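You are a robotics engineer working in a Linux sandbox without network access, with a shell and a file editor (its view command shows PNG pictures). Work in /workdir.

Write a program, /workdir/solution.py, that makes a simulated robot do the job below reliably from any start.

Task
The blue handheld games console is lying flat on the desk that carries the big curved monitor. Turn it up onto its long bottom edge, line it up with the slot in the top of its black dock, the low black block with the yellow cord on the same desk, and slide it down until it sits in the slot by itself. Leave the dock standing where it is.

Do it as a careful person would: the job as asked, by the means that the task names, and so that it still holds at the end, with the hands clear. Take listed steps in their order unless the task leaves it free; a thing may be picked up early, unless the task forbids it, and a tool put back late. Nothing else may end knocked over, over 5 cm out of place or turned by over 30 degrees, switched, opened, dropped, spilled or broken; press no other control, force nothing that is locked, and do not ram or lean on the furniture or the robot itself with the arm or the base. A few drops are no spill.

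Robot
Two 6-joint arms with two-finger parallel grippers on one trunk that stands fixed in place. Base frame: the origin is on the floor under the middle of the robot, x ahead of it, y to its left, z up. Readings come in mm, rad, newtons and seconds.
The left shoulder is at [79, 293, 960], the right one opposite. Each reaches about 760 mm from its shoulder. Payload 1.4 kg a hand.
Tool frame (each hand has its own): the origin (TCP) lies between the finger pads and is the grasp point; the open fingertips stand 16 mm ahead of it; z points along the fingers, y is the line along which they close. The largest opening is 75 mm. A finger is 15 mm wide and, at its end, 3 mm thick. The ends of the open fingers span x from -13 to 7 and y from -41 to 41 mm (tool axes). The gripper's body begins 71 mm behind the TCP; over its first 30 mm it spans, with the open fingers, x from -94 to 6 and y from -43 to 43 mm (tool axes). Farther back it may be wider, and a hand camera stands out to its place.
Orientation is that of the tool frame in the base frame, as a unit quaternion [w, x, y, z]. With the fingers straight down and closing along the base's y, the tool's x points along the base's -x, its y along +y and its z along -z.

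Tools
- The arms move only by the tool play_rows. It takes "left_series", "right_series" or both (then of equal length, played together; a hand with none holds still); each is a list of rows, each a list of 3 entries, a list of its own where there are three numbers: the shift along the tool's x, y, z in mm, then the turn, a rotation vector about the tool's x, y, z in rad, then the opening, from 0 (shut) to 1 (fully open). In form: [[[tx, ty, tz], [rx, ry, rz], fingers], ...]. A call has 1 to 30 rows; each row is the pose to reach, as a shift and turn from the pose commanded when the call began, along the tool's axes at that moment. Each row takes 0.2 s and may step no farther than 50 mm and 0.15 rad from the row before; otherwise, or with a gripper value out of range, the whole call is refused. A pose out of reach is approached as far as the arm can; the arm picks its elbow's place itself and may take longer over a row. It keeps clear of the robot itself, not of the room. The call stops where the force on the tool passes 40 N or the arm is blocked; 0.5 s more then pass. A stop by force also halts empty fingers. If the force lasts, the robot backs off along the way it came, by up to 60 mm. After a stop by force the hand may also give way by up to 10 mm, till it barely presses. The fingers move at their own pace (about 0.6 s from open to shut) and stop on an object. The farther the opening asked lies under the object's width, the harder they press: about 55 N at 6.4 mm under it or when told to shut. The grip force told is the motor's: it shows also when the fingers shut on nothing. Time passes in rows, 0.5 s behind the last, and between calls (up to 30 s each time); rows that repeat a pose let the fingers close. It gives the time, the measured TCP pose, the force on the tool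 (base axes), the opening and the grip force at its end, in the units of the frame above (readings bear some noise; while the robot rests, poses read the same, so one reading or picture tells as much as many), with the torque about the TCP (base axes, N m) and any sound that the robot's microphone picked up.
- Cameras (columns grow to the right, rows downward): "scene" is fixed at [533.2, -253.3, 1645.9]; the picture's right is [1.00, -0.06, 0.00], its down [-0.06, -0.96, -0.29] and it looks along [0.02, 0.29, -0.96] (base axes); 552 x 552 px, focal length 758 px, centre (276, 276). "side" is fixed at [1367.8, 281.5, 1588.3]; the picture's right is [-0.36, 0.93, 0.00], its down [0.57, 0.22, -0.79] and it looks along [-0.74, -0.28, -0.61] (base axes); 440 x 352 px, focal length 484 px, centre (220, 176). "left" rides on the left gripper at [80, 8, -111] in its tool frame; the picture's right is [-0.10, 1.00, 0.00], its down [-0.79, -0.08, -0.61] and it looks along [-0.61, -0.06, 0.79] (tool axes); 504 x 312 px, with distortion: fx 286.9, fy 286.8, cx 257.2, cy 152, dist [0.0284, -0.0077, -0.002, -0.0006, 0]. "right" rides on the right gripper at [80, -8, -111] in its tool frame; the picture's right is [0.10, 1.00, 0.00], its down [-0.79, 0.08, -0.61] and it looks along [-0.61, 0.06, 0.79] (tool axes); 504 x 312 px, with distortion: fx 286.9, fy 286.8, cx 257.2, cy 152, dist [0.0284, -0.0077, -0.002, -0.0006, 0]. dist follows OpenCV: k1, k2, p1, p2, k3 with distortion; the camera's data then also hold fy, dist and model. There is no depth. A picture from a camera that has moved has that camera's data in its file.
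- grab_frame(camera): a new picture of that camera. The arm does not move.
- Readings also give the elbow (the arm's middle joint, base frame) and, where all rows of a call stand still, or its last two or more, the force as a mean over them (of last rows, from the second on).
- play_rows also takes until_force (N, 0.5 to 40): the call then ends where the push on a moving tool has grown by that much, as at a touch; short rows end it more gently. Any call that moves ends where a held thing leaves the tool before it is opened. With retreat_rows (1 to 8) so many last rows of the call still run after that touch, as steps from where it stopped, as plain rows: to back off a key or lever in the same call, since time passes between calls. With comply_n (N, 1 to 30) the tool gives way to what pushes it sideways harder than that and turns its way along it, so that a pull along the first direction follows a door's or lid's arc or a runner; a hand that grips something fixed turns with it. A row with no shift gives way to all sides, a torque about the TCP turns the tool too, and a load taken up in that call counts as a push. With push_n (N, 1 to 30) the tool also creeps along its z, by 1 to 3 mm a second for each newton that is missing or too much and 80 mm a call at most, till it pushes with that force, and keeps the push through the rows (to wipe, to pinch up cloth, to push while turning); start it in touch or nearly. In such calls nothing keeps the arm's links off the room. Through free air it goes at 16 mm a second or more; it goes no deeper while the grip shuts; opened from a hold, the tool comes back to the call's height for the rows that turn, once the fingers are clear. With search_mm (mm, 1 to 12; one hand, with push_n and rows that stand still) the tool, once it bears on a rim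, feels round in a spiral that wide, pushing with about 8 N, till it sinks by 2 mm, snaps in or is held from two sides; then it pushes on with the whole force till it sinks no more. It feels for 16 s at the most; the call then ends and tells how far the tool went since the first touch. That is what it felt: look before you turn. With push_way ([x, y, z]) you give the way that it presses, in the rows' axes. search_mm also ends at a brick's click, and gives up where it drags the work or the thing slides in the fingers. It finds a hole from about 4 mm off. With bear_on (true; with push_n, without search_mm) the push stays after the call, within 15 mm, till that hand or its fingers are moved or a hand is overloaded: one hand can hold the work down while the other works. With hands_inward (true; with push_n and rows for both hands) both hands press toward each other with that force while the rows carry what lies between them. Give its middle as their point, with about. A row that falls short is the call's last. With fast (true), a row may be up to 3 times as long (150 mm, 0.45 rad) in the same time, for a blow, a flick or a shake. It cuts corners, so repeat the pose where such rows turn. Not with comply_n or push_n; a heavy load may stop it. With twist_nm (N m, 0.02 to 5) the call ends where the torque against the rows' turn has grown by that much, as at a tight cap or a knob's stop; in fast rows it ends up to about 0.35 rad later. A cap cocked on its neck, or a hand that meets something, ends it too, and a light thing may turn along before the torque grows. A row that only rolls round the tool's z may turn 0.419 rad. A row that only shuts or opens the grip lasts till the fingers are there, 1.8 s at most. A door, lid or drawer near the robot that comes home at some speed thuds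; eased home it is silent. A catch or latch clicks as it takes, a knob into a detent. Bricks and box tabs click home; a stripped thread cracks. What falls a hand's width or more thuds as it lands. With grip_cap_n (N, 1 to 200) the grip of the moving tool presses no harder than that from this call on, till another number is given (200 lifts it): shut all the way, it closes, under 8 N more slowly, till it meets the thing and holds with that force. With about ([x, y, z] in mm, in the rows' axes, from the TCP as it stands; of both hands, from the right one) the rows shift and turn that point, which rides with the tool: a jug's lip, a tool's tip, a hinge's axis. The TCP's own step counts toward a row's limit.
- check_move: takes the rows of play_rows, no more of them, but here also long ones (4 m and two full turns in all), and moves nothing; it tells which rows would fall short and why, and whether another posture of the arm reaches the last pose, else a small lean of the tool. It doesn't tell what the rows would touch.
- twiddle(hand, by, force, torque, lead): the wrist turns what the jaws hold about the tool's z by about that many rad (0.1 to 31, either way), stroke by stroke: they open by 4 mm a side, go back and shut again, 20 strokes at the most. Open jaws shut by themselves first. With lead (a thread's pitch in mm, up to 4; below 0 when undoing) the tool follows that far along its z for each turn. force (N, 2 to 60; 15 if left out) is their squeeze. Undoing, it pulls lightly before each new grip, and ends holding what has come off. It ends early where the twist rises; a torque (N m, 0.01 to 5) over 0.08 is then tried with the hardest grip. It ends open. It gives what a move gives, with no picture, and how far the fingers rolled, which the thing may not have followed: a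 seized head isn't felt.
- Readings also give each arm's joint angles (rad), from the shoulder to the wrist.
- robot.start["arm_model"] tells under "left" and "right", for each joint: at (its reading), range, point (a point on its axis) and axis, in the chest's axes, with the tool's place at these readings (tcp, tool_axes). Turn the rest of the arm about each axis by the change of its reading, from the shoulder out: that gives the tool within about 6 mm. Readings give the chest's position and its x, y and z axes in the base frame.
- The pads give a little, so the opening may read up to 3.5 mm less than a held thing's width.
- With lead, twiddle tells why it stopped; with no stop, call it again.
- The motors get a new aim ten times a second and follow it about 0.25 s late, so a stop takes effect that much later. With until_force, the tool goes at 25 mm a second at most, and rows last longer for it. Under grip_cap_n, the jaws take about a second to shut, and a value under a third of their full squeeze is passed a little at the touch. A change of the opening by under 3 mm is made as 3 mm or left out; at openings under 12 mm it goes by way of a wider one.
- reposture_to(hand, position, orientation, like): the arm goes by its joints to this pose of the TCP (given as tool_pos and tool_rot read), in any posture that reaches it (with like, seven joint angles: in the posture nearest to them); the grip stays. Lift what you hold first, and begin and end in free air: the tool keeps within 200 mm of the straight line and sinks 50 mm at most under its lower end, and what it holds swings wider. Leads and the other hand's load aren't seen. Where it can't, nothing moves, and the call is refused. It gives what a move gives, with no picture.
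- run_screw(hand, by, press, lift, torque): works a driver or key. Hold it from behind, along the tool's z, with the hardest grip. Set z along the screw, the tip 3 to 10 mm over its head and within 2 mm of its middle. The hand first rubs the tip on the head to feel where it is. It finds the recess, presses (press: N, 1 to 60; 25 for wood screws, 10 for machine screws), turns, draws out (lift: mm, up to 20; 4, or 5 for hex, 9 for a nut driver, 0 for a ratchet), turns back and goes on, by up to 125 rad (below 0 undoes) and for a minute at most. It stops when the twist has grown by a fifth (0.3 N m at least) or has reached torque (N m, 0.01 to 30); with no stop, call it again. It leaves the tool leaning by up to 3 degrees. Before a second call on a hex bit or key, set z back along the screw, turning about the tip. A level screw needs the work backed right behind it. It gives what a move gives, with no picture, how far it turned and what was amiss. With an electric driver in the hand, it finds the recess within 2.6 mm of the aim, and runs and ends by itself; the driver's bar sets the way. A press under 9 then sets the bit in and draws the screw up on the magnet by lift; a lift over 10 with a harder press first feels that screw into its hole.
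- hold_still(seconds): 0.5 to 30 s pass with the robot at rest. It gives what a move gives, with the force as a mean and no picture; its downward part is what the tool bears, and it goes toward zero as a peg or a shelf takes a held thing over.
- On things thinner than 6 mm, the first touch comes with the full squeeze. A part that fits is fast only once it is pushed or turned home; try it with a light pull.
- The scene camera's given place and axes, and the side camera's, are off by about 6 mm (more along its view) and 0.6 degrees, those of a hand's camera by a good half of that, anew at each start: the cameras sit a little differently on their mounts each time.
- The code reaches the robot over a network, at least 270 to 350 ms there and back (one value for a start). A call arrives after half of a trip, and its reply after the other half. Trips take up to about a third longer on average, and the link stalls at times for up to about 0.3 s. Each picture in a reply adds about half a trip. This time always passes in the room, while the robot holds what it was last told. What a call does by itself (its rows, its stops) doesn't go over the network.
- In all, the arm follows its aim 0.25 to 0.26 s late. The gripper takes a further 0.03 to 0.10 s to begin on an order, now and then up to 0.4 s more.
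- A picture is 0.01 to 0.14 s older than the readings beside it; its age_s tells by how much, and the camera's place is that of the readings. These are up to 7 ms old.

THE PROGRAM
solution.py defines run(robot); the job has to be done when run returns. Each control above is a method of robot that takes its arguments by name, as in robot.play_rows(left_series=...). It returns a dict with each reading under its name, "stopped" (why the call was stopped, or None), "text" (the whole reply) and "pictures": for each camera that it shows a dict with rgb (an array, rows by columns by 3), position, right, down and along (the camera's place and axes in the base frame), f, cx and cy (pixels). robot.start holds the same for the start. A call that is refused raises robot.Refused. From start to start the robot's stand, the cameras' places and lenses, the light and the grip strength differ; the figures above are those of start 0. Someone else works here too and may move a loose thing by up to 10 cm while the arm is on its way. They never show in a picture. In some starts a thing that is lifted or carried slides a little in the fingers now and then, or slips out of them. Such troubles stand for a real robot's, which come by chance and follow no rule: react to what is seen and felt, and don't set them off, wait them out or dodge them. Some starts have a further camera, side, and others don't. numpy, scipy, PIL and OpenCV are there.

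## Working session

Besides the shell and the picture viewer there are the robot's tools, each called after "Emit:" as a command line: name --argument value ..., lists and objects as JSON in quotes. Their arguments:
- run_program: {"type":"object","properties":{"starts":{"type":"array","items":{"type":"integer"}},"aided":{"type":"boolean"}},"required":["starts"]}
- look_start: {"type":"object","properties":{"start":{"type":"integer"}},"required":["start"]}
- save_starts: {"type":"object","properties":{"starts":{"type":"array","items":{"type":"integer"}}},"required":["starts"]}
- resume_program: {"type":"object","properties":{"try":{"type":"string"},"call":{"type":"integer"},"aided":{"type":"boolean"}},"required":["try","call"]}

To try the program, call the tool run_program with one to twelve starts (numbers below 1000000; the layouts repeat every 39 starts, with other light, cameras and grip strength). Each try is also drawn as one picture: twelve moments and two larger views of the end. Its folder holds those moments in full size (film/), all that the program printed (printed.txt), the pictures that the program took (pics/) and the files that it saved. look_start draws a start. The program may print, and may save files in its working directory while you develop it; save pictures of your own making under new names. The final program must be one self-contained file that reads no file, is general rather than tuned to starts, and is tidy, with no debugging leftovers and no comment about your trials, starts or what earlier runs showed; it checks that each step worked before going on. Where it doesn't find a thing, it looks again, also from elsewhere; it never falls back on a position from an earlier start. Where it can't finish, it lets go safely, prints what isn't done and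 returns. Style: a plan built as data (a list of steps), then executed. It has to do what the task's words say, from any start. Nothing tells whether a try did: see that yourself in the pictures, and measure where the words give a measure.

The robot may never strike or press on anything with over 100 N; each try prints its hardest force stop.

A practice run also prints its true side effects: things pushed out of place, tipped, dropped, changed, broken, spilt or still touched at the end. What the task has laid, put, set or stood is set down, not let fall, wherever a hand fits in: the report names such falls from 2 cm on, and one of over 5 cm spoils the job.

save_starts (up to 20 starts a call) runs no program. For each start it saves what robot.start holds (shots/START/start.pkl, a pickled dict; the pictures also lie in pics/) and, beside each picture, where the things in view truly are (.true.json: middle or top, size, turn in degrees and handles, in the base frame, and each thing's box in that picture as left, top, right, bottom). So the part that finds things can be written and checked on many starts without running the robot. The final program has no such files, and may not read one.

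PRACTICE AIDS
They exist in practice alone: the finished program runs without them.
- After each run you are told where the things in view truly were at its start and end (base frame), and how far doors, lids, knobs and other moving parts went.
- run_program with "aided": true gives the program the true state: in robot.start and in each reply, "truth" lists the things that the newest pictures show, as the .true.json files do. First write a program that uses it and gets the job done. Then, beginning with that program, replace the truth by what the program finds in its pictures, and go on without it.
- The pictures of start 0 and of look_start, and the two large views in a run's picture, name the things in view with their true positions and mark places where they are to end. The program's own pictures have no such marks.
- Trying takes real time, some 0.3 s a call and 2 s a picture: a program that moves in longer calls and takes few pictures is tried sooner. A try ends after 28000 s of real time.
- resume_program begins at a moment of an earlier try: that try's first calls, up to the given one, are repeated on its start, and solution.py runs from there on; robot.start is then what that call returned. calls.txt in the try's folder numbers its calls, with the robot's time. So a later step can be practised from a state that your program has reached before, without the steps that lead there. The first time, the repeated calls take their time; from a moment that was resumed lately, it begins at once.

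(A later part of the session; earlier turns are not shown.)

```bash
cd /workdir && cat runs/012_start13/log.txt | cut -c1-260
```

```text
== park
   left to [330. 330. 920.] by 152 err [ 1.4 -1.6 -0.5] [0.5 0.7 0. ] F [3.3, -0.2, 1.0] gap 0.0 39.8 t 1.9  
   right to [ 400. -300.  860.] by 169 err [-0.3  0.9 -1.7] [-0.4  0.6 -0.3] F [7.3, 0.3, -0.6] gap 74.9 0.1 t 4.2  
== find the console and the dock
  #0 scene cons:0.93/110  TRUE [-107.2 -227.3    9. ] yaw -28 tilt 90 foot 0 dock [628.0, 185.0] 28.0
  #1 scene cons:MISS  TRUE [-107.2 -227.3    9. ] yaw -28 tilt 90 foot 0 dock [628.0, 185.0] 28.0
  #2 scene dock:0.70/108 EST [-107.5 -228.3    9.3] ypr [-27.9  -0.   -0.1] grip [-131.5 -216.9  129.3] [ 57.1  35.  -72.1] TRUE [-107.2 -227.3    9. ] yaw -28 tilt 90 foot 0 dock [628.0, 185.0] 28.0
  #3 scene dock:0.49/74 EST [106.5 244.8   9. ] ypr [152.5   0.   -0. ] grip [-130.  -219.6  129.2] [ 57.   35.1 -72.2] TRUE [-107.2 -227.3    9. ] yaw -28 tilt 90 foot 0 dock [628.0, 185.0] 28.0
  #4 scene dock:0.43/58 EST [ -2.4 138.3   9. ] ypr [-0.4  0.  -0. ] grip [-130.9 -222.5  129.2] [ 57.1  35.  -72.1] TRUE [-107.2 -227.3    9. ] yaw -28 tilt 90 foot 0 dock [628.0, 185.0] 28.0
  #5 scene dock:0.47/57 EST [   2.6 -138.2    9. ] ypr [179.7   0.   -0. ] grip [-130.9 -222.5  129.2] [ 57.1  35.  -72.1] TRUE [-107.2 -227.3    9. ] yaw -28 tilt 90 foot 0 dock [628.0, 185.0] 28.0
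  #6 scene dock:0.44/59 EST [ -2.6 138.2   9. ] ypr [-0.2  0.  -0. ] grip [-124.  -222.   129.2] [ 57.   35.1 -72.2] TRUE [-107.2 -227.3    9. ] yaw -28 tilt 90 foot 0 dock [628.0, 185.0] 28.0
  #7 scene dock:0.47/57 EST [   3.  -138.2    9. ] ypr [180.   0.  -0.] grip [-123.9 -221.9  129.2] [ 57.   35.1 -72.2] TRUE [-107.2 -227.3    9. ] yaw -28 tilt 90 foot 0 dock [628.0, 185.0] 28.0
  #8 scene dock:0.43/37 EST [-335.4 -160.2    9. ] ypr [-18.5   0.   -0. ] grip [-131.6 -221.4  129.3] [ 56.9  35.2 -72.3] TRUE [-107.2 -227.3    9. ] yaw -28 tilt 90 foot 0 dock [628.0, 185.0] 28.0
  #9 scene dock:MISS EST [222.7 290.6   9. ] ypr [-167.3    0.    -0. ] grip [-130.8 -222.4  129.2] [ 57.1  35.  -72.1] TRUE [-107.2 -227.3    9. ] yaw -28 tilt 90 foot 0 dock [628.0, 185.0] 28.0
== find the bottom edge
   left to [524.7  32.4 854.5] by 359 err [-1.8  0.2  9.6] [-0.3 -1.1  0.6] F [1.8, -0.6, 0.7] gap 0.0 39.0 t 10.4  
  #10 left  cons:0.80/83 EST [-107.5 -228.3    9.3] ypr [-27.9  -0.   -0.1] grip [-132.4 -215.6  129.2] [ 57.1  35.1 -72.2] TRUE [-107.2 -227.3    9. ] yaw -28 tilt 90 foot 0 dock [628.0, 185.0] 28.0
== watch the dock
   left to [486.  280.5 950.2] by 265 err [  0.3   0.7 -11.1] [ 0.1  1.4 -0.7] F [-0.6, -0.1, -3.1] gap 0.0 39.8 t 13.8  
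  #11 left  cons:0.82/44 EST [-107.5 -228.3    9.3] ypr [-27.9  -0.   -0.1] grip [-132.  -215.6  129. ] [ 57.   35.1 -72.2] TRUE [-107.2 -227.3    9. ] yaw -28 tilt 90 foot 0 dock [628.0, 185.0] 28.0
  #12 left  dock:0.89/128 EST [-108.4 -228.2    9.3] ypr [-27.2  -0.   -0. ] grip [-131.3 -215.3  129. ] [ 57.   35.1 -72.2] TRUE [-107.2 -227.3    9. ] yaw -28 tilt 90 foot 0 dock [628.0, 185.0] 28.0
  #13 left  dock:0.57/85 EST [108.1 228.6   9.3] ypr [152.8  -0.   -0.1] grip [-131.4 -215.4  129. ] [ 57.   35.1 -72.2] TRUE [-107.2 -227.3    9. ] yaw -28 tilt 90 foot 0 dock [628.0, 185.0] 28.0
== approach
   right to [ 484.  -137.2  830.7] by 185 err [ 1.8 -1.2  9.1] [ 0.4 -1.2  0.4] F [-0.8, -0.7, 1.5] gap 74.9 0.0 t 17.2  
  #14 scene cons:0.91/109 EST [-108.4 -228.2    9.3] ypr [-27.2  -0.   -0.1] grip [-43.6 -55.8 110.7] [ 23.5   0.  -25.4] TRUE [-107.2 -227.3    9. ] yaw -28 tilt 90 foot 0 dock [628.0, 185.0] 28.0
  #15 right cons:0.45/26 EST [-108.3 -228.2    9.3] ypr [-27.2  -0.   -0.1] grip [-50.  -62.3 106. ] [ 24.1   1.2 -25.8] TRUE [-107.2 -227.3    9. ] yaw -28 tilt 90 foot 0 dock [628.0, 185.0] 28.0
   right to [ 513.7 -132.6  737.7] by 106 err [-1.8  2.2  1.8] [-1.3  0.7  0.1] F [-1.2, 0.8, 4.0] gap 74.9 0.0 t 20.3  
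   right to [ 513.7 -132.6  737.7] by 3 err [0.5 1.6 1.6] [-1.   0.3  0. ] F [-0.6, 1.0, 2.9] gap 74.9 0.0 t 21.6  
  #16 scene cons:0.90/107 EST [-108.4 -228.2    9.3] ypr [-27.2   0.   -0.1] grip [-21.6 -55.3   5.6] [ 9.5  0.1 -9. ] TRUE [-107.2 -227.3    9. ] yaw -28 tilt 90 foot 0 dock [628.0, 185.0] 28.0
  #17 right cons:0.90/74 EST [-108.3 -228.2    9.3] ypr [-27.2  -0.   -0. ] grip [-26.8 -58.9   8.2] [ 10.1   1.7 -11.1] TRUE [-107.2 -227.3    9. ] yaw -28 tilt 90 foot 0 dock [628.0, 185.0] 28.0
  #18 right righ:0.66/97 EST [-108.4 -228.2    9.3] ypr [-27.2   0.   -0.1] grip [-19.2 -59.1   4.8] [ 10.2   1.6 -11. ] TRUE [-107.2 -227.3    9. ] yaw -28 tilt 90 foot 0 dock [628.0, 185.0] 28.0
== take hold
   right to [524.7 -68.6 738.5] by 63 err [ 0.5 -2.7  1.8] [0.1 0.1 0.5] F [-2.7, -1.7, 4.6] gap 74.9 0.0 t 24.8  
   right to [524.7 -68.6 738.5] by 3 err [ 1.5 -0.1  0.3] [0.2 0.1 0.2] F [-1.1, -0.6, 3.8] gap 74.9 0.0 t 26.1  
   right to [524.7 -68.6 738.5] by 2 err [ 2.5  0.  -0.6] [ 0.1  0.3 -0.2] F [-0.4, -0.4, 2.4] gap 74.9 0.1 t 27.3  
  #19 right cons:0.89/66 EST [-108.3 -228.2    9.3] ypr [-27.2   0.   -0. ] grip [-6.5  2.9  1.8] [ 8.3 -0.2 -8.3] TRUE [-107.2 -227.3    9. ] yaw -28 tilt 90 foot 0 dock [628.0, 185.0] 28.0
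   right to [533.7 -68.3 740. ] by 7 err [-3.9  0.3 -2.3] [ 0.2  0.3 -0.2] F [-0.2, 0.1, -2.0] gap 74.9 0.0 t 29.1  
   right to [533.7 -68.3 740. ] by 5 err [-1.  -0.5 -3.9] [-0.2  0.6 -0.1] F [-2.3, -0.4, -0.7] gap 74.9 0.1 t 30.3  
   right to [533.7 -68.3 740. ] by 4 err [-1.2 -0.1 -3.9] [-0.3  0.5  0.1] F [-1.9, -0.2, -3.7] gap 74.9 0.0 t 31.6  
  #20 right cons:0.87/67 EST [-108.3 -228.4    9.4] ypr [-27.2   0.1  -0.1] grip [-2.1  4.1 -1.2] [ 8.9  0.2 -8.5] TRUE [-107.2 -227.3    9. ] yaw -28 tilt 90 foot 0 dock [628.0, 185.0] 28.0
   right to [534.6 -69.3 741.1] by 6 err [0.8 1.1 1.2] [ 0.1 -0.1  0.1] F [0.6, 0.9, -4.2] gap 74.9 0.1 t 33.4  
   right to [534.6 -69.3 741.1] by 2 err [0.3 0.8 0.7] [-0.  -0.1  0.2] F [2.7, 0.6, -4.4] gap 74.9 0.1 t 34.6  
  #21 right cons:0.87/67 EST [-108.2 -228.6    9.4] ypr [-27.2   0.1  -0.1] grip [-0.5  4.7  4.7] [ 8.4  0.2 -8.6] TRUE [-107.2 -227.3    9. ] yaw -28 tilt 90 foot 0 dock [628.0, 185.0] 28.0
   right to [535.4 -70.  748.9] by 7 err [-4.1 -1.7 -9.4] [-0.3  1.3 -0. ] F [-0.1, 0.0, -2.5] gap 33.8 0.7 t 36.9  
   right to [531.3 -71.7 739.5] by 0 err [ 2.6  1.8 10.4] [ 0.8 -1.   0.4] F [1.6, -0.1, -1.9] gap 17.9 53.2 t 38.3  
  #22 left  cons:0.77/36 dock:0.90/132 EST [-107.7 -226.1   19.9] ypr [-26.7   0.4 -12. ] grip [-1.1  1.5 -0.2] [-0.2  0.1  0.1] TRUE [-107.7 -225.9   19. ] yaw -27 tilt 78 foot -1 dock [628.0, 185.0] 28.0
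  #23 right cons:0.77/23 dock:MISS EST [-107.4 -226.6   19.9] ypr [-26.7   0.4 -11.9] grip [-2.4  2.3 -0.3] [-0.2  0.1  0. ] TRUE [-107.7 -225.9   19. ] yaw -27 tilt 78 foot -1 dock [628.0, 185.0] 28.0
  #24 scene cons:0.92/99 EST [-108.8 -226.4   19.5] ypr [-26.5   0.7 -11.9] grip [-1.2  3.1 -0.3] [-0.2 -0.1  0. ] TRUE [-107.7 -225.9   19. ] yaw -27 tilt 78 foot -1 dock [628.0, 185.0] 28.0
== turn it up
   right to [534.8 -51.6 790.1] by 44 err [ -5.3  -3.5 -14.1] [-1.2  1.8 -0.8] F [0.3, -0.5, -4.0] gap 17.9 52.8 t 42.7  
   right to [534.8 -51.6 790.1] by 15 err [ -5.9  -3.2 -11. ] [-1.2  2.2 -0.6] F [1.3, 0.6, -6.2] gap 17.9 52.9 t 43.9  
  #25 left  cons:0.75/34 dock:0.89/132 EST [-110.4 -218.7   41.6] ypr [-29.2   1.6 -40.8] grip [-1.2  3.3 -0.3] [-0.1  0.7 -0. ] TRUE [-107.8 -215.6   41. ] yaw -29 tilt 49 foot -2 dock [628.0, 185.0] 28.0
  #26 right cons:0.72/22 dock:MISS EST [-110.1 -218.    41.9] ypr [-29.2   1.5 -40.6] grip [-0.4  1.5 -0.2] [ 0.1  0.6 -0.1] TRUE [-107.8 -215.6   41. ] yaw -29 tilt 49 foot -2 dock [628.0, 185.0] 28.0
  #27 scene cons:0.96/88 EST [-109.8 -216.9   41.9] ypr [-28.1   1.6 -41.7] grip [-0.4  2.  -0.3] [-0.   0.1 -0.1] TRUE [-107.8 -215.6   41. ] yaw -29 tilt 49 foot -2 dock [628.0, 185.0] 28.0
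   right to [535.4  -5.4 809.2] by 58 err [-9.8 -3.5  9. ] [0.2 0.3 1.7] F [-5.1, -4.1, -2.1] gap 17.9 52.6 t 49.5  
   right to [535.4  -5.4 809.2] by 14 err [ 0.7  0.9 -0.4] [-0.2  0.2  0.5] F [-7.4, -5.3, -3.3] gap 17.9 53.0 t 50.8  
   right to [535.4  -5.4 809.2] by 1 err [1.4 0.2 0.7] [-0.2 -0.2 -0. ] F [-0.2, -1.1, -2.4] gap 17.9 53.0 t 52.0  
  #28 left  cons:0.89/32 dock:0.90/134 EST [ -81.1 -178.4   70. ] ypr [-26.1   2.7 -89.7] grip [-0.5  3.2 -0.3] [-0.  -1.6 -0.1] TRUE [ -80.5 -179.2   69. ] yaw -27 tilt 4 foot 16 dock [628.0, 185.0] 28.0
  #29 right cons:0.75/23 dock:0.67/72 EST [ -82.4 -180.2   68.8] ypr [-28.1   3.8 -89.7] grip [ 0.8  4.3 -0.3] [ 0.1 -2.  -0.1] TRUE [ -80.5 -179.2   69. ] yaw -27 tilt 4 foot 16 dock [628.0, 185.0] 28.0
  #30 scene cons:0.90/50 EST [ -82.2 -180.    69.2] ypr [-27.9   3.5 -89.7] grip [ 1.   4.2 -0.3] [ 0.2 -1.7 -0. ] TRUE [ -80.5 -179.2   69. ] yaw -27 tilt 4 foot 15 dock [628.0, 185.0] 28.0
== bring it to the dock
   right to [571.3  64.  810.1] by 77 err [ 1.7 -6.4 -1.9] [-1.4  0.3 -1.4] F [-10.5, -7.4, -1.6] gap 17.9 52.8 t 56.4  
   right to [571.3  64.  810.1] by 7 err [ 1.2 -0.3  0.3] [-0.2  0.1 -0.1] F [2.4, 1.1, -2.6] gap 17.9 53.2 t 57.6  
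  #31 left  cons:0.88/27 dock:0.75/113 EST [ -4.9 -88.2  69.3] ypr [ -0.    3.3 -90.2] grip [ 0.3  3.9 -0.3] [ 0.2 -3.8 -0. ] TRUE [ -4.9 -88.   69. ] yaw 0 tilt 3 foot 16 dock [628.0, 185.0] 28.0
  #32 right cons:0.82/26 dock:0.71/130 EST [ -4.6 -88.6  68.9] ypr [ -0.2   3.2 -90.3] grip [ 1.4  3.8 -0.3] [ 0.3 -4.9 -0.1] TRUE [ -4.9 -88.   69. ] yaw 0 tilt 3 foot 16 dock [628.0, 185.0] 28.0
  #33 scene cons:0.90/47 EST [ -4.9 -88.5  68.9] ypr [ -0.2   3.3 -90.5] grip [ 1.5  3.9 -0.4] [ 0.1 -5.   0.1] TRUE [ -4.9 -88.   69. ] yaw 0 tilt 3 foot 16 dock [628.0, 185.0] 28.0
   right to [568.8  65.3 811.3] by 4 err [ -3.2  -4.  -20.4] [-1.1  1.4  0. ] F [7.5, 5.7, -6.1] gap 17.9 52.5 t 60.6  
   right to [568.8  65.3 811.3] by 21 err [-1.3  0.9  0.7] [-0.1 -0.1  0.3] F [-1.4, -1.8, -4.9] gap 17.9 53.2 t 61.9  
   right to [568.8  65.3 811.3] by 2 err [-1.2  0.9  0.9] [-0.1  0.   0.2] F [-1.1, -1.9, -4.1] gap 17.9 52.8 t 63.1  
  #34 left  cons:0.92/30 dock:0.73/110 EST [ -7.1 -82.9  75.8] ypr [  0.3   0.3 -90.1] grip [ 1.3  3.5 -0.4] [ 0.2 -5.2  0.1] TRUE [ -6.5 -82.6  76. ] yaw 0 tilt 0 foot 29 dock [628.0, 185.0] 28.0
  #35 right cons:0.73/23 dock:0.70/126 EST [ -7.  -82.8  76. ] ypr [  0.3   0.4 -90.1] grip [ 1.5  5.  -0.5] [ 0.2 -5.3  0. ] TRUE [ -6.5 -82.6  76. ] yaw 0 tilt 0 foot 30 dock [628.0, 185.0] 28.0
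  #36 scene cons:0.92/53 EST [ -7.  -82.7  76. ] ypr [  0.3   0.4 -90.3] grip [ 1.6  5.  -0.5] [ 0.1 -5.3  0.1] TRUE [ -6.5 -82.6  76. ] yaw 0 tilt 0 foot 30 dock [628.0, 185.0] 28.0
   right to [556.5  87.2 843.4] by 39 err [-1.6 -4.3 -4. ] [ 0.1 -0.2  0.6] F [0.7, 0.8, -5.9] gap 17.9 52.8 t 66.5  
   right to [556.5  87.2 843.4] by 6 err [1.1 1.2 9.2] [ 0.4 -0.5 -0. ] F [-2.3, -2.0, -4.7] gap 17.9 52.7 t 67.8  
   right to [556.5  87.2 843.4] by 9 err [0.9 1.  8.3] [ 0.5 -0.4 -0.4] F [-3.7, -3.9, -2.7] gap 17.9 52.7 t 69.0  
  #37 left  cons:0.96/51 dock:0.90/136 EST [ -5.3 -60.  117.8] ypr [ -0.4  -0.6 -89.8] grip [ 1.4  5.4 -0.5] [ 0.1 -5.3  0.1] TRUE [ -4.6 -59.8 117. ] yaw 0 tilt 1 foot 69 dock [628.0, 185.0] 28.0
  #38 right cons:0.82/27 dock:0.64/75 EST [ -5.2 -60.  117.7] ypr [ -0.6  -0.6 -89.8] grip [ 1.1  4.  -0.5] [ 0.2 -5.4  0.1] TRUE [ -4.6 -59.8 117. ] yaw 0 tilt 1 foot 69 dock [628.0, 185.0] 28.0
  #39 scene cons:0.93/57 EST [ -5.3 -59.7 117.8] ypr [ -0.6  -0.5 -90. ] grip [ 1.4  4.2 -0.6] [ 0.1 -5.4  0.2] TRUE [ -4.6 -59.8 117. ] yaw 0 tilt 1 foot 69 dock [628.0, 185.0] 28.0
   right to [556.7  86.8 842.9] by 9 err [1.2 1.6 6.2] [ 0.  -0.4 -0.3] F [-9.9, -8.7, -2.4] gap 17.9 53.0 t 72.0  
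   right to [556.7  86.8 842.9] by 7 err [2.  0.4 2.6] [ 0.1 -0.2 -0.2] F [4.2, 4.8, -1.8] gap 17.9 52.7 t 73.2  
   right to [556.7  86.8 842.9] by 3 err [-1.2  0.2 -3.3] [-0.1  0.1 -0. ] F [1.5, 0.8, -2.4] gap 17.9 53.3 t 74.5  
  #40 left  cons:0.95/61 dock:0.90/135 EST [ -7.7 -58.2 104. ] ypr [  0.2  -0.  -89.9] grip [ 1.5  3.5 -0.6] [ 0.1 -5.3  0.2] TRUE [ -7.7 -57.1 104. ] yaw 0 tilt 1 foot 57 dock [628.0, 185.0] 28.0
  #41 right cons:0.82/27 dock:0.66/77 EST [ -7.9 -57.8 104.2] ypr [  0.1  -0.  -89.8] grip [ 0.9  3.7 -0.6] [ 0.1 -5.3  0.2] TRUE [ -7.7 -57.1 104. ] yaw 0 tilt 1 foot 57 dock [628.0, 185.0] 28.0
  #42 scene cons:0.94/56 EST [ -7.9 -57.6 104.3] ypr [  0.1   0.  -89.9] grip [ 1.1  3.7 -0.6] [ 0.1 -5.2  0.2] TRUE [ -7.7 -57.1 104. ] yaw 0 tilt 1 foot 57 dock [628.0, 185.0] 28.0
== line it up
   right to [528.9 127.  841.3] by 48 err [-0.5 -1.7 -0.6] [-0.2 -0.4  1. ] F [-5.6, -6.7, -2.2] gap 17.9 52.9 t 78.1  
   right to [528.9 127.  841.3] by 2 err [ 0.3 -0.1 -1.1] [-0.   0.2  0.2] F [-6.2, -6.1, -1.8] gap 17.9 53.3 t 79.3  
  #43 left  cons:0.90/40 dock:0.67/101 EST [-12.1 -11.2 105.2] ypr [  0.    0.1 -90. ] grip [ 0.8  4.  -0.6] [ 0.1 -5.2  0.2] TRUE [-11.  -12.2 104. ] yaw 0 tilt 0 foot 58 dock [628.0, 185.0] 28.0
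  #44 right cons:0.74/24 dock:0.59/36 EST [-12.  -12.  104.8] ypr [  0.2  -0.1 -90.1] grip [-0.   3.1 -0.5] [ 0.2 -5.1  0.2] TRUE [-11.  -12.2 104. ] yaw 0 tilt 0 foot 58 dock [628.0, 185.0] 28.0
  #45 scene cons:0.67/42 EST [-12.  -12.2 104.6] ypr [  0.2  -0.  -89.9] grip [-0.1  3.1 -0.5] [ 0.2 -5.2  0.2] TRUE [-11.  -12.2 104. ] yaw 0 tilt 0 foot 58 dock [628.0, 185.0] 28.0
   right to [524.  138.4 835.7] by 13 err [0.1 1.2 1.2] [-0.  -0.  -0.1] F [-6.7, -7.4, -2.6] gap 17.9 53.0 t 82.3  
   right to [524.  138.4 835.7] by 2 err [0.9 0.8 0.9] [-0.  -0.  -0.1] F [-6.9, -8.3, -0.7] gap 17.9 52.1 t 83.6  
   right to [524.  138.4 835.7] by 2 err [0.7 1.  1.1] [-0.  -0.1 -0.1] F [-1.6, -2.8, -1.5] gap 17.9 53.3 t 84.8  
  #46 left  cons:0.89/42 dock:0.70/103 EST [-10.2   1.3 100.9] ypr [  0.1  -0.3 -90. ] grip [ 0.1  2.3 -0.5] [ 0.3 -5.   0.2] TRUE [ -9.8   0.7 100. ] yaw 0 tilt 0 foot 54 dock [628.0, 185.0] 28.0
  #47 right cons:0.67/21 dock:0.69/41 EST [-10.1   1.5 101.1] ypr [  0.   -0.2 -90. ] grip [-0.1  3.  -0.6] [ 0.3 -5.1  0.2] TRUE [ -9.8   0.7 100. ] yaw 0 tilt 0 foot 54 dock [628.0, 185.0] 28.0
  #48 scene cons:0.69/43 EST [-10.2   1.5 101. ] ypr [  0.1  -0.2 -89.9] grip [-0.1  3.1 -0.6] [ 0.3 -5.1  0.1] TRUE [ -9.8   0.7 100. ] yaw 0 tilt 0 foot 54 dock [628.0, 185.0] 28.0
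== slide it down
   right to [524.5 137.8 820.2] by 17 err [ 0.3 -0.6 -0.8] [-0.2  0.1 -0.1] F [-4.1, -4.6, -1.5] gap 17.9 53.1 t 88.3  
  #49 left  cons:0.88/45 dock:0.65/94 EST [-11.8  -0.   82.4] ypr [  0.1   0.  -90. ] grip [ 0.5  2.3 -0.6] [ 0.3 -5.   0.1] TRUE [-11.2   0.3  82. ] yaw 0 tilt 0 foot 36 dock [628.0, 185.0] 28.0
  #50 right cons:0.66/22 dock:0.76/72 EST [-12.1   1.   82.9] ypr [ -0.    0.  -90.1] grip [ 0.7  3.1 -0.6] [ 0.3 -4.7  0. ] TRUE [-11.2   0.3  82. ] yaw 0 tilt 0 foot 36 dock [628.0, 185.0] 28.0
  #51 scene cons:0.71/42 EST [-12.2   1.1  83. ] ypr [  0.1   0.  -90. ] grip [ 0.8  3.1 -0.6] [ 0.3 -4.6  0. ] TRUE [-11.2   0.3  82. ] yaw 0 tilt 0 foot 36 dock [628.0, 185.0] 28.0
   right to [525.5 136.5 806.3] by 13 err [-0.7 -0.2 -0.7] [-0.4  0.3  0.1] F [-2.7, -2.8, -1.7] gap 17.9 53.0 t 91.5  
   right to [525.5 136.5 806.3] by 1 err [1.3 2.1 1.7] [ 0.3 -0.3  0.1] F [-0.5, -0.5, -1.5] gap 17.9 53.3 t 92.7  
   right to [525.5 136.5 806.3] by 3 err [ 0.6  1.8 -0.4] [ 0.4 -0.1 -0.1] F [0.8, 1.6, -1.5] gap 17.9 53.5 t 94.0  
  #52 left  cons:0.87/45 dock:0.64/89 EST [-10.3   1.2  69.6] ypr [  0.   -0.3 -89.6] grip [ 0.8  2.7 -0.6] [ 0.3 -4.6  0. ] TRUE [-10.7   1.2  68. ] yaw 0 tilt 0 foot 21 dock [628.0, 185.0] 28.0
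  #53 right cons:0.52/16 dock:0.81/77 EST [-10.7   1.3  69.7] ypr [  0.2  -0.5 -89.8] grip [ 0.3  4.1 -0.6] [ 0.3 -4.1 -0. ] TRUE [-11.2   0.3  67. ] yaw 0 tilt 0 foot 21 dock [628.0, 185.0] 28.0
  #54 scene cons:0.66/39 EST [-11.9   2.3  70.5] ypr [  0.9  -0.8 -89.9] grip [ 1.4  4.5 -0.6] [ 0.4 -3.9  0. ] TRUE [-11.2   0.3  67. ] yaw 0 tilt 0 foot 21 dock [628.0, 185.0] 28.0
   right to [525.9 137.6 806.8] by 1 err [1.6 0.8 0.8] [ 0.8 -0.8  0.4] F [-1.5, -2.8, -2.9] gap 17.9 53.3 t 97.0  
   right to [525.9 137.6 806.8] by 2 err [2.9 3.7 6.7] [ 0.8 -1.2 -0.1] F [-7.5, -9.5, -1.1] gap 17.9 52.9 t 98.2  
   right to [525.9 137.6 806.8] by 8 err [3.4 2.6 8.8] [ 0.7 -0.5 -0.3] F [-0.9, -1.2, -2.5] gap 17.9 53.2 t 99.4  
  #55 left  cons:0.83/42 dock:0.65/91 EST [-9.5 -0.8 66.1] ypr [ -0.7   4.3 -89.6] grip [ 1.1  0.4 -0.6] [ 0.3 -8.7  0. ] TRUE [-8.5 -1.1 65. ] yaw -2 tilt 5 foot 8 dock [628.0, 185.0] 28.0
  #56 right cons:0.52/25 dock:0.79/76 EST [-9.4 -0.5 66.1] ypr [ -0.8   4.3 -89.5] grip [ 2.6 -2.2 -0.4] [ 0.3 -9.2  0. ] TRUE [-8.5 -1.1 65. ] yaw -2 tilt 5 foot 8 dock [628.0, 185.0] 28.0
  #57 scene cons:0.69/26 EST [-9.  -1.3 65.5] ypr [ -1.4   4.6 -89.4] grip [ 2.3 -2.1 -0.4] [ 0.3 -9.4 -0.1] TRUE [-8.5 -1.1 65. ] yaw -2 tilt 5 foot 8 dock [628.0, 185.0] 28.0
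   right to [524.  136.1 811.4] by 8 err [ 2.9  0.9 -9.8] [ 0.5  0.  -0. ] F [7.0, 7.2, -5.0] gap 17.9 52.8 t 102.8  
   right to [524.  136.1 811.4] by 10 err [-1.2 -2.  -6.1] [-0.5  0.8  0.1] F [5.2, 4.6, -4.7] gap 17.9 52.8 t 104.3  
   right to [524.  136.1 811.4] by 7 err [-3.6 -2.6 -5.2] [-0.9  0.7 -0.1] F [5.8, 5.0, -5.9] gap 17.9 52.6 t 105.5  
  #58 left  cons:0.83/38 dock:0.64/89 EST [-18.2  -1.6  62.4] ypr [ -0.1   1.1 -90.7] grip [ 1.9 -2.3 -0.4] [ 0.3 -9.6 -0. ] TRUE [-18.  -4.  60.] yaw -1 tilt 2 foot 11 dock [628.0, 185.0] 28.0
  #59 right cons:0.44/21 dock:0.84/80 EST [-18.4  -3.3  61.5] ypr [ -0.1   1.  -90.8] grip [ 2.3 -2.  -0.3] [ 0.3 -9.3 -0. ] TRUE [-18.  -4.  60.] yaw -1 tilt 2 foot 11 dock [628.0, 185.0] 28.0
  #60 scene cons:0.81/32 EST [-18.3  -3.6  61.2] ypr [ -0.4   1.2 -90.8] grip [ 2.2 -1.9 -0.3] [ 0.3 -9.5 -0.1] TRUE [-18.  -4.  60.] yaw -1 tilt 2 foot 11 dock [628.0, 185.0] 28.0
   right to [529.7 141.5 805.7] by 12 err [-4.3 -4.8  5.1] [-1.4  0.7  0. ] F [-2.8, -2.8, -1.8] gap 17.9 52.5 t 108.7  
   right to [529.7 141.5 805.7] by 8 err [-0.9 -1.5 -1.9] [-0.9  0.3 -0. ] F [-5.5, -6.2, -0.4] gap 17.9 52.9 t 109.9  
   right to [529.7 141.5 805.7] by 3 err [-0.9 -1.1 -1.9] [-0.4  0.5  0. ] F [-5.1, -5.3, -1.6] gap 17.9 53.0 t 111.2  
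  #61 left  cons:0.85/47 dock:0.62/85 EST [-7.7  1.4 59.1] ypr [  0.6   0.4 -89.9] grip [ 2.5 -3.  -0.3] [ 0.3 -9.3 -0.1] TRUE [-7.5  2.9 60. ] yaw 0 tilt 1 foot 11 dock [628.0, 185.0] 28.0
  #62 right cons:0.66/31 dock:0.78/81 EST [-8.2  2.8 60.2] ypr [  0.3   0.6 -90.1] grip [ 2.8 -2.1 -0.3] [ 0.3 -9.3 -0.1] TRUE [-7.5  2.9 60. ] yaw 0 tilt 1 foot 11 dock [628.0, 185.0] 28.0
  #63 scene cons:0.45/16 EST [-8.1  2.7 60.1] ypr [  0.3   0.6 -90.1] grip [ 2.7 -2.1 -0.3] [ 0.3 -9.3 -0.1] TRUE [-8.  2. 60.] yaw 0 tilt 1 foot 11 dock [628.0, 185.0] 28.0
   right to [531.1 139.1 805.6] by 3 err [-0.4  3.   0.8] [ 0.4 -0.   0.1] F [-0.2, -0.3, -1.7] gap 17.9 53.1 t 114.2  
   right to [531.1 139.1 805.6] by 3 err [-1.1  0.5 -3.9] [0.3 0.1 0. ] F [-2.7, -3.0, -1.9] gap 17.9 52.8 t 115.4  
   right to [531.1 139.1 805.6] by 4 err [-1.1  0.4 -3.7] [-0.1 -0.   0.2] F [-6.2, -6.8, -1.2] gap 17.9 53.4 t 116.6  
  #64 left  cons:0.83/45 dock:0.62/85 EST [-7.5  1.4 59.6] ypr [  0.4  -0.1 -90.1] grip [ 2.9 -2.  -0.3] [ 0.3 -9.2 -0.1] TRUE [-6.7  0.2 59. ] yaw 0 tilt 0 foot 12 dock [628.0, 185.0] 28.0
  #65 right cons:0.44/21 dock:0.80/82 EST [-7.5  1.2 59.6] ypr [  0.5  -0.2 -90.1] grip [ 2.8 -2.2 -0.3] [ 0.4 -9.1 -0.2] TRUE [-6.7  0.2 59. ] yaw 0 tilt 0 foot 12 dock [628.0, 185.0] 28.0
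  #66 scene cons:0.43/23 EST [-8.3  2.  60.2] ypr [  1.1  -0.6 -90. ] grip [ 3.4 -2.3 -0.3] [ 0.4 -8.8 -0.2] TRUE [-6.7  0.2 59. ] yaw 0 tilt 0 foot 12 dock [628.0, 185.0] 28.0
   right to [531.1 140.2 805.8] by 4 err [-0.3 -2.1 -1.5] [-0.1 -0.2  0.3] F [-2.2, -2.4, -3.4] gap 17.9 52.4 t 119.6  
   right to [531.1 140.2 805.8] by 3 err [0.4 0.6 4.1] [ 0.1  0.2 -0.1] F [-9.2, -9.8, -1.9] gap 17.9 53.5 t 121.0  
   right to [531.1 140.2 805.8] by 4 err [ 1.3 -0.1  4.2] [ 0.1  0.1 -0.1] F [-2.8, -3.5, -1.6] gap 17.9 53.0 t 122.2  
  #67 left  cons:0.88/46 dock:0.61/84 EST [-5.7 -2.1 66.3] ypr [ -0.5   0.7 -89.9] grip [ 2.9 -2.  -0.3] [ 0.4 -9.3 -0.2] TRUE [-5. -3. 65.] yaw -1 tilt 1 foot 17 dock [628.0, 185.0] 28.0
  #68 right cons:0.40/19 dock:0.80/81 EST [-5.8 -1.9 66.4] ypr [ -0.6   0.7 -89.8] grip [ 3.2 -2.  -0.2] [ 0.4 -9.3 -0.3] TRUE [-5. -3. 65.] yaw -1 tilt 1 foot 17 dock [628.0, 185.0] 28.0
  #69 scene cons:0.67/29 EST [-5.2 -2.6 66. ] ypr [ -1.    0.9 -89.7] grip [ 2.6 -1.9 -0.2] [ 0.4 -9.5 -0.4] TRUE [-5. -3. 65.] yaw -1 tilt 1 foot 17 dock [628.0, 185.0] 28.0
   right to [530.8 140.1 805.3] by 5 err [3.6 1.1 3.7] [ 0.5 -0.4 -0.6] F [-0.6, -0.2, -2.4] gap 17.9 52.7 t 125.2  
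   right to [530.8 140.1 805.3] by 5 err [ 0.2 -0.7 -1.9] [-0.2 -0.1 -0.1] F [1.3, 1.9, -2.2] gap 17.9 53.3 t 126.4  
   right to [530.8 140.1 805.3] by 2 err [-0.2 -0.4 -2.1] [-0.2 -0.1 -0.1] F [-0.9, -0.5, -2.0] gap 17.9 53.0 t 127.7  
  #70 left  cons:0.86/47 dock:0.60/83 EST [-6.7 -1.1 61.4] ypr [ -0.1   0.1 -90.2] grip [ 2.6 -1.3 -0.2] [ 0.4 -9.6 -0.4] TRUE [-5.9 -2.5 60. ] yaw 0 tilt 1 foot 13 dock [628.0, 185.0] 28.0
  #71 right cons:0.38/18 dock:0.82/85 EST [-6.5 -1.8 60.9] ypr [  0.1  -0.1 -90.3] grip [ 2.4 -1.6 -0.1] [ 0.4 -9.6 -0.4] TRUE [-5.9 -2.5 60. ] yaw 0 tilt 1 foot 13 dock [628.0, 185.0] 28.0
  #72 scene cons:0.68/29 EST [-6.2 -2.  60.8] ypr [ -0.1   0.  -90.2] grip [ 2.1 -1.5 -0.1] [ 0.4 -9.7 -0.4] TRUE [-5.9 -2.5 60. ] yaw 0 tilt 1 foot 13 dock [628.0, 185.0] 28.0
   right to [528.5 140.6 797.2] by 6 err [ 0.8 -1.1  4.9] [ 0.1 -0.6 -0. ] F [-3.9, -3.8, -0.5] gap 17.9 52.9 t 130.8  
  #73 left  cons:0.85/47 dock:0.61/84 EST [-7.4 -1.4 60.2] ypr [ -0.    0.  -90.2] grip [ 2.  -1.  -0.1] [ 0.4 -9.3 -0.4] TRUE [-6.8 -2.1 59. ] yaw 0 tilt 1 foot 12 dock [628.0, 185.0] 28.0
  #74 right cons:0.47/22 dock:0.82/85 EST [-7.2 -2.  59.8] ypr [  0.1  -0.1 -90.2] grip [ 2.4 -2.1  0.1] [ 0.4 -9.3 -0.4] TRUE [-6.8 -2.1 59. ] yaw 0 tilt 1 foot 12 dock [628.0, 185.0] 28.0
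  #75 scene cons:0.73/31 EST [-7.1 -2.1 59.7] ypr [  0.   -0.1 -90.2] grip [ 2.3 -2.1  0.1] [ 0.4 -9.4 -0.4] TRUE [-6.8 -2.1 59. ] yaw 0 tilt 1 foot 12 dock [628.0, 185.0] 28.0
== let go
   right to [524.  136.7 796.1] by 8 err [11.5 11.8 16.3] [ 2.8 -2.8  0.1] F [1.5, -0.2, 0.7] gap 27.0 0.5 t 134.0  
   right to [495.6 127.7 812.4] by 45 err [4.1 2.4 1.5] [ 0.6 -0.9  0.2] F [7.4, 7.0, -4.4] gap 27.0 0.0 t 136.0  
  #76 right cons:0.62/41 dock:0.77/73 EST [-7.1 -1.5 58.4] ypr [ -0.   -0.3 -89.2] grip [-29.8 -16.    3.4] [  0.  -13.7  -0.6] TRUE [-7.2 -3.  58. ] yaw -1 tilt 0 foot 12 dock [631.0, 187.0] 28.0
   right to [478.4  62.6 853.8] by 81 err [-2.4  2.9  0.5] [ 0.6 -0.  -0.8] F [2.4, 5.3, -2.0] gap 74.9 0.0 t 138.5  
== check the seat
  #77 left  cons:0.83/56 dock:0.42/58 EST [-5.  -1.8 58.7] ypr [ -0.3  -0.5 -89.6] grip [-81.3 -57.9 -43.2] [  0.  -13.5   0.4] TRUE [-7.2 -3.  58. ] yaw -1 tilt 0 foot 12 dock [631.0, 187.0] 28.0
  #78 scene cons:0.58/40 EST [-4.9 -2.  58.6] ypr [ -0.4  -0.5 -89.5] grip [-81.4 -57.9 -43.2] [ -0.  -13.6   0.4] TRUE [-7.2 -3.  58. ] yaw -1 tilt 0 foot 12 dock [631.0, 187.0] 28.0
['console', 'dock', 'console'] [5.1 1.4 2.7]
```

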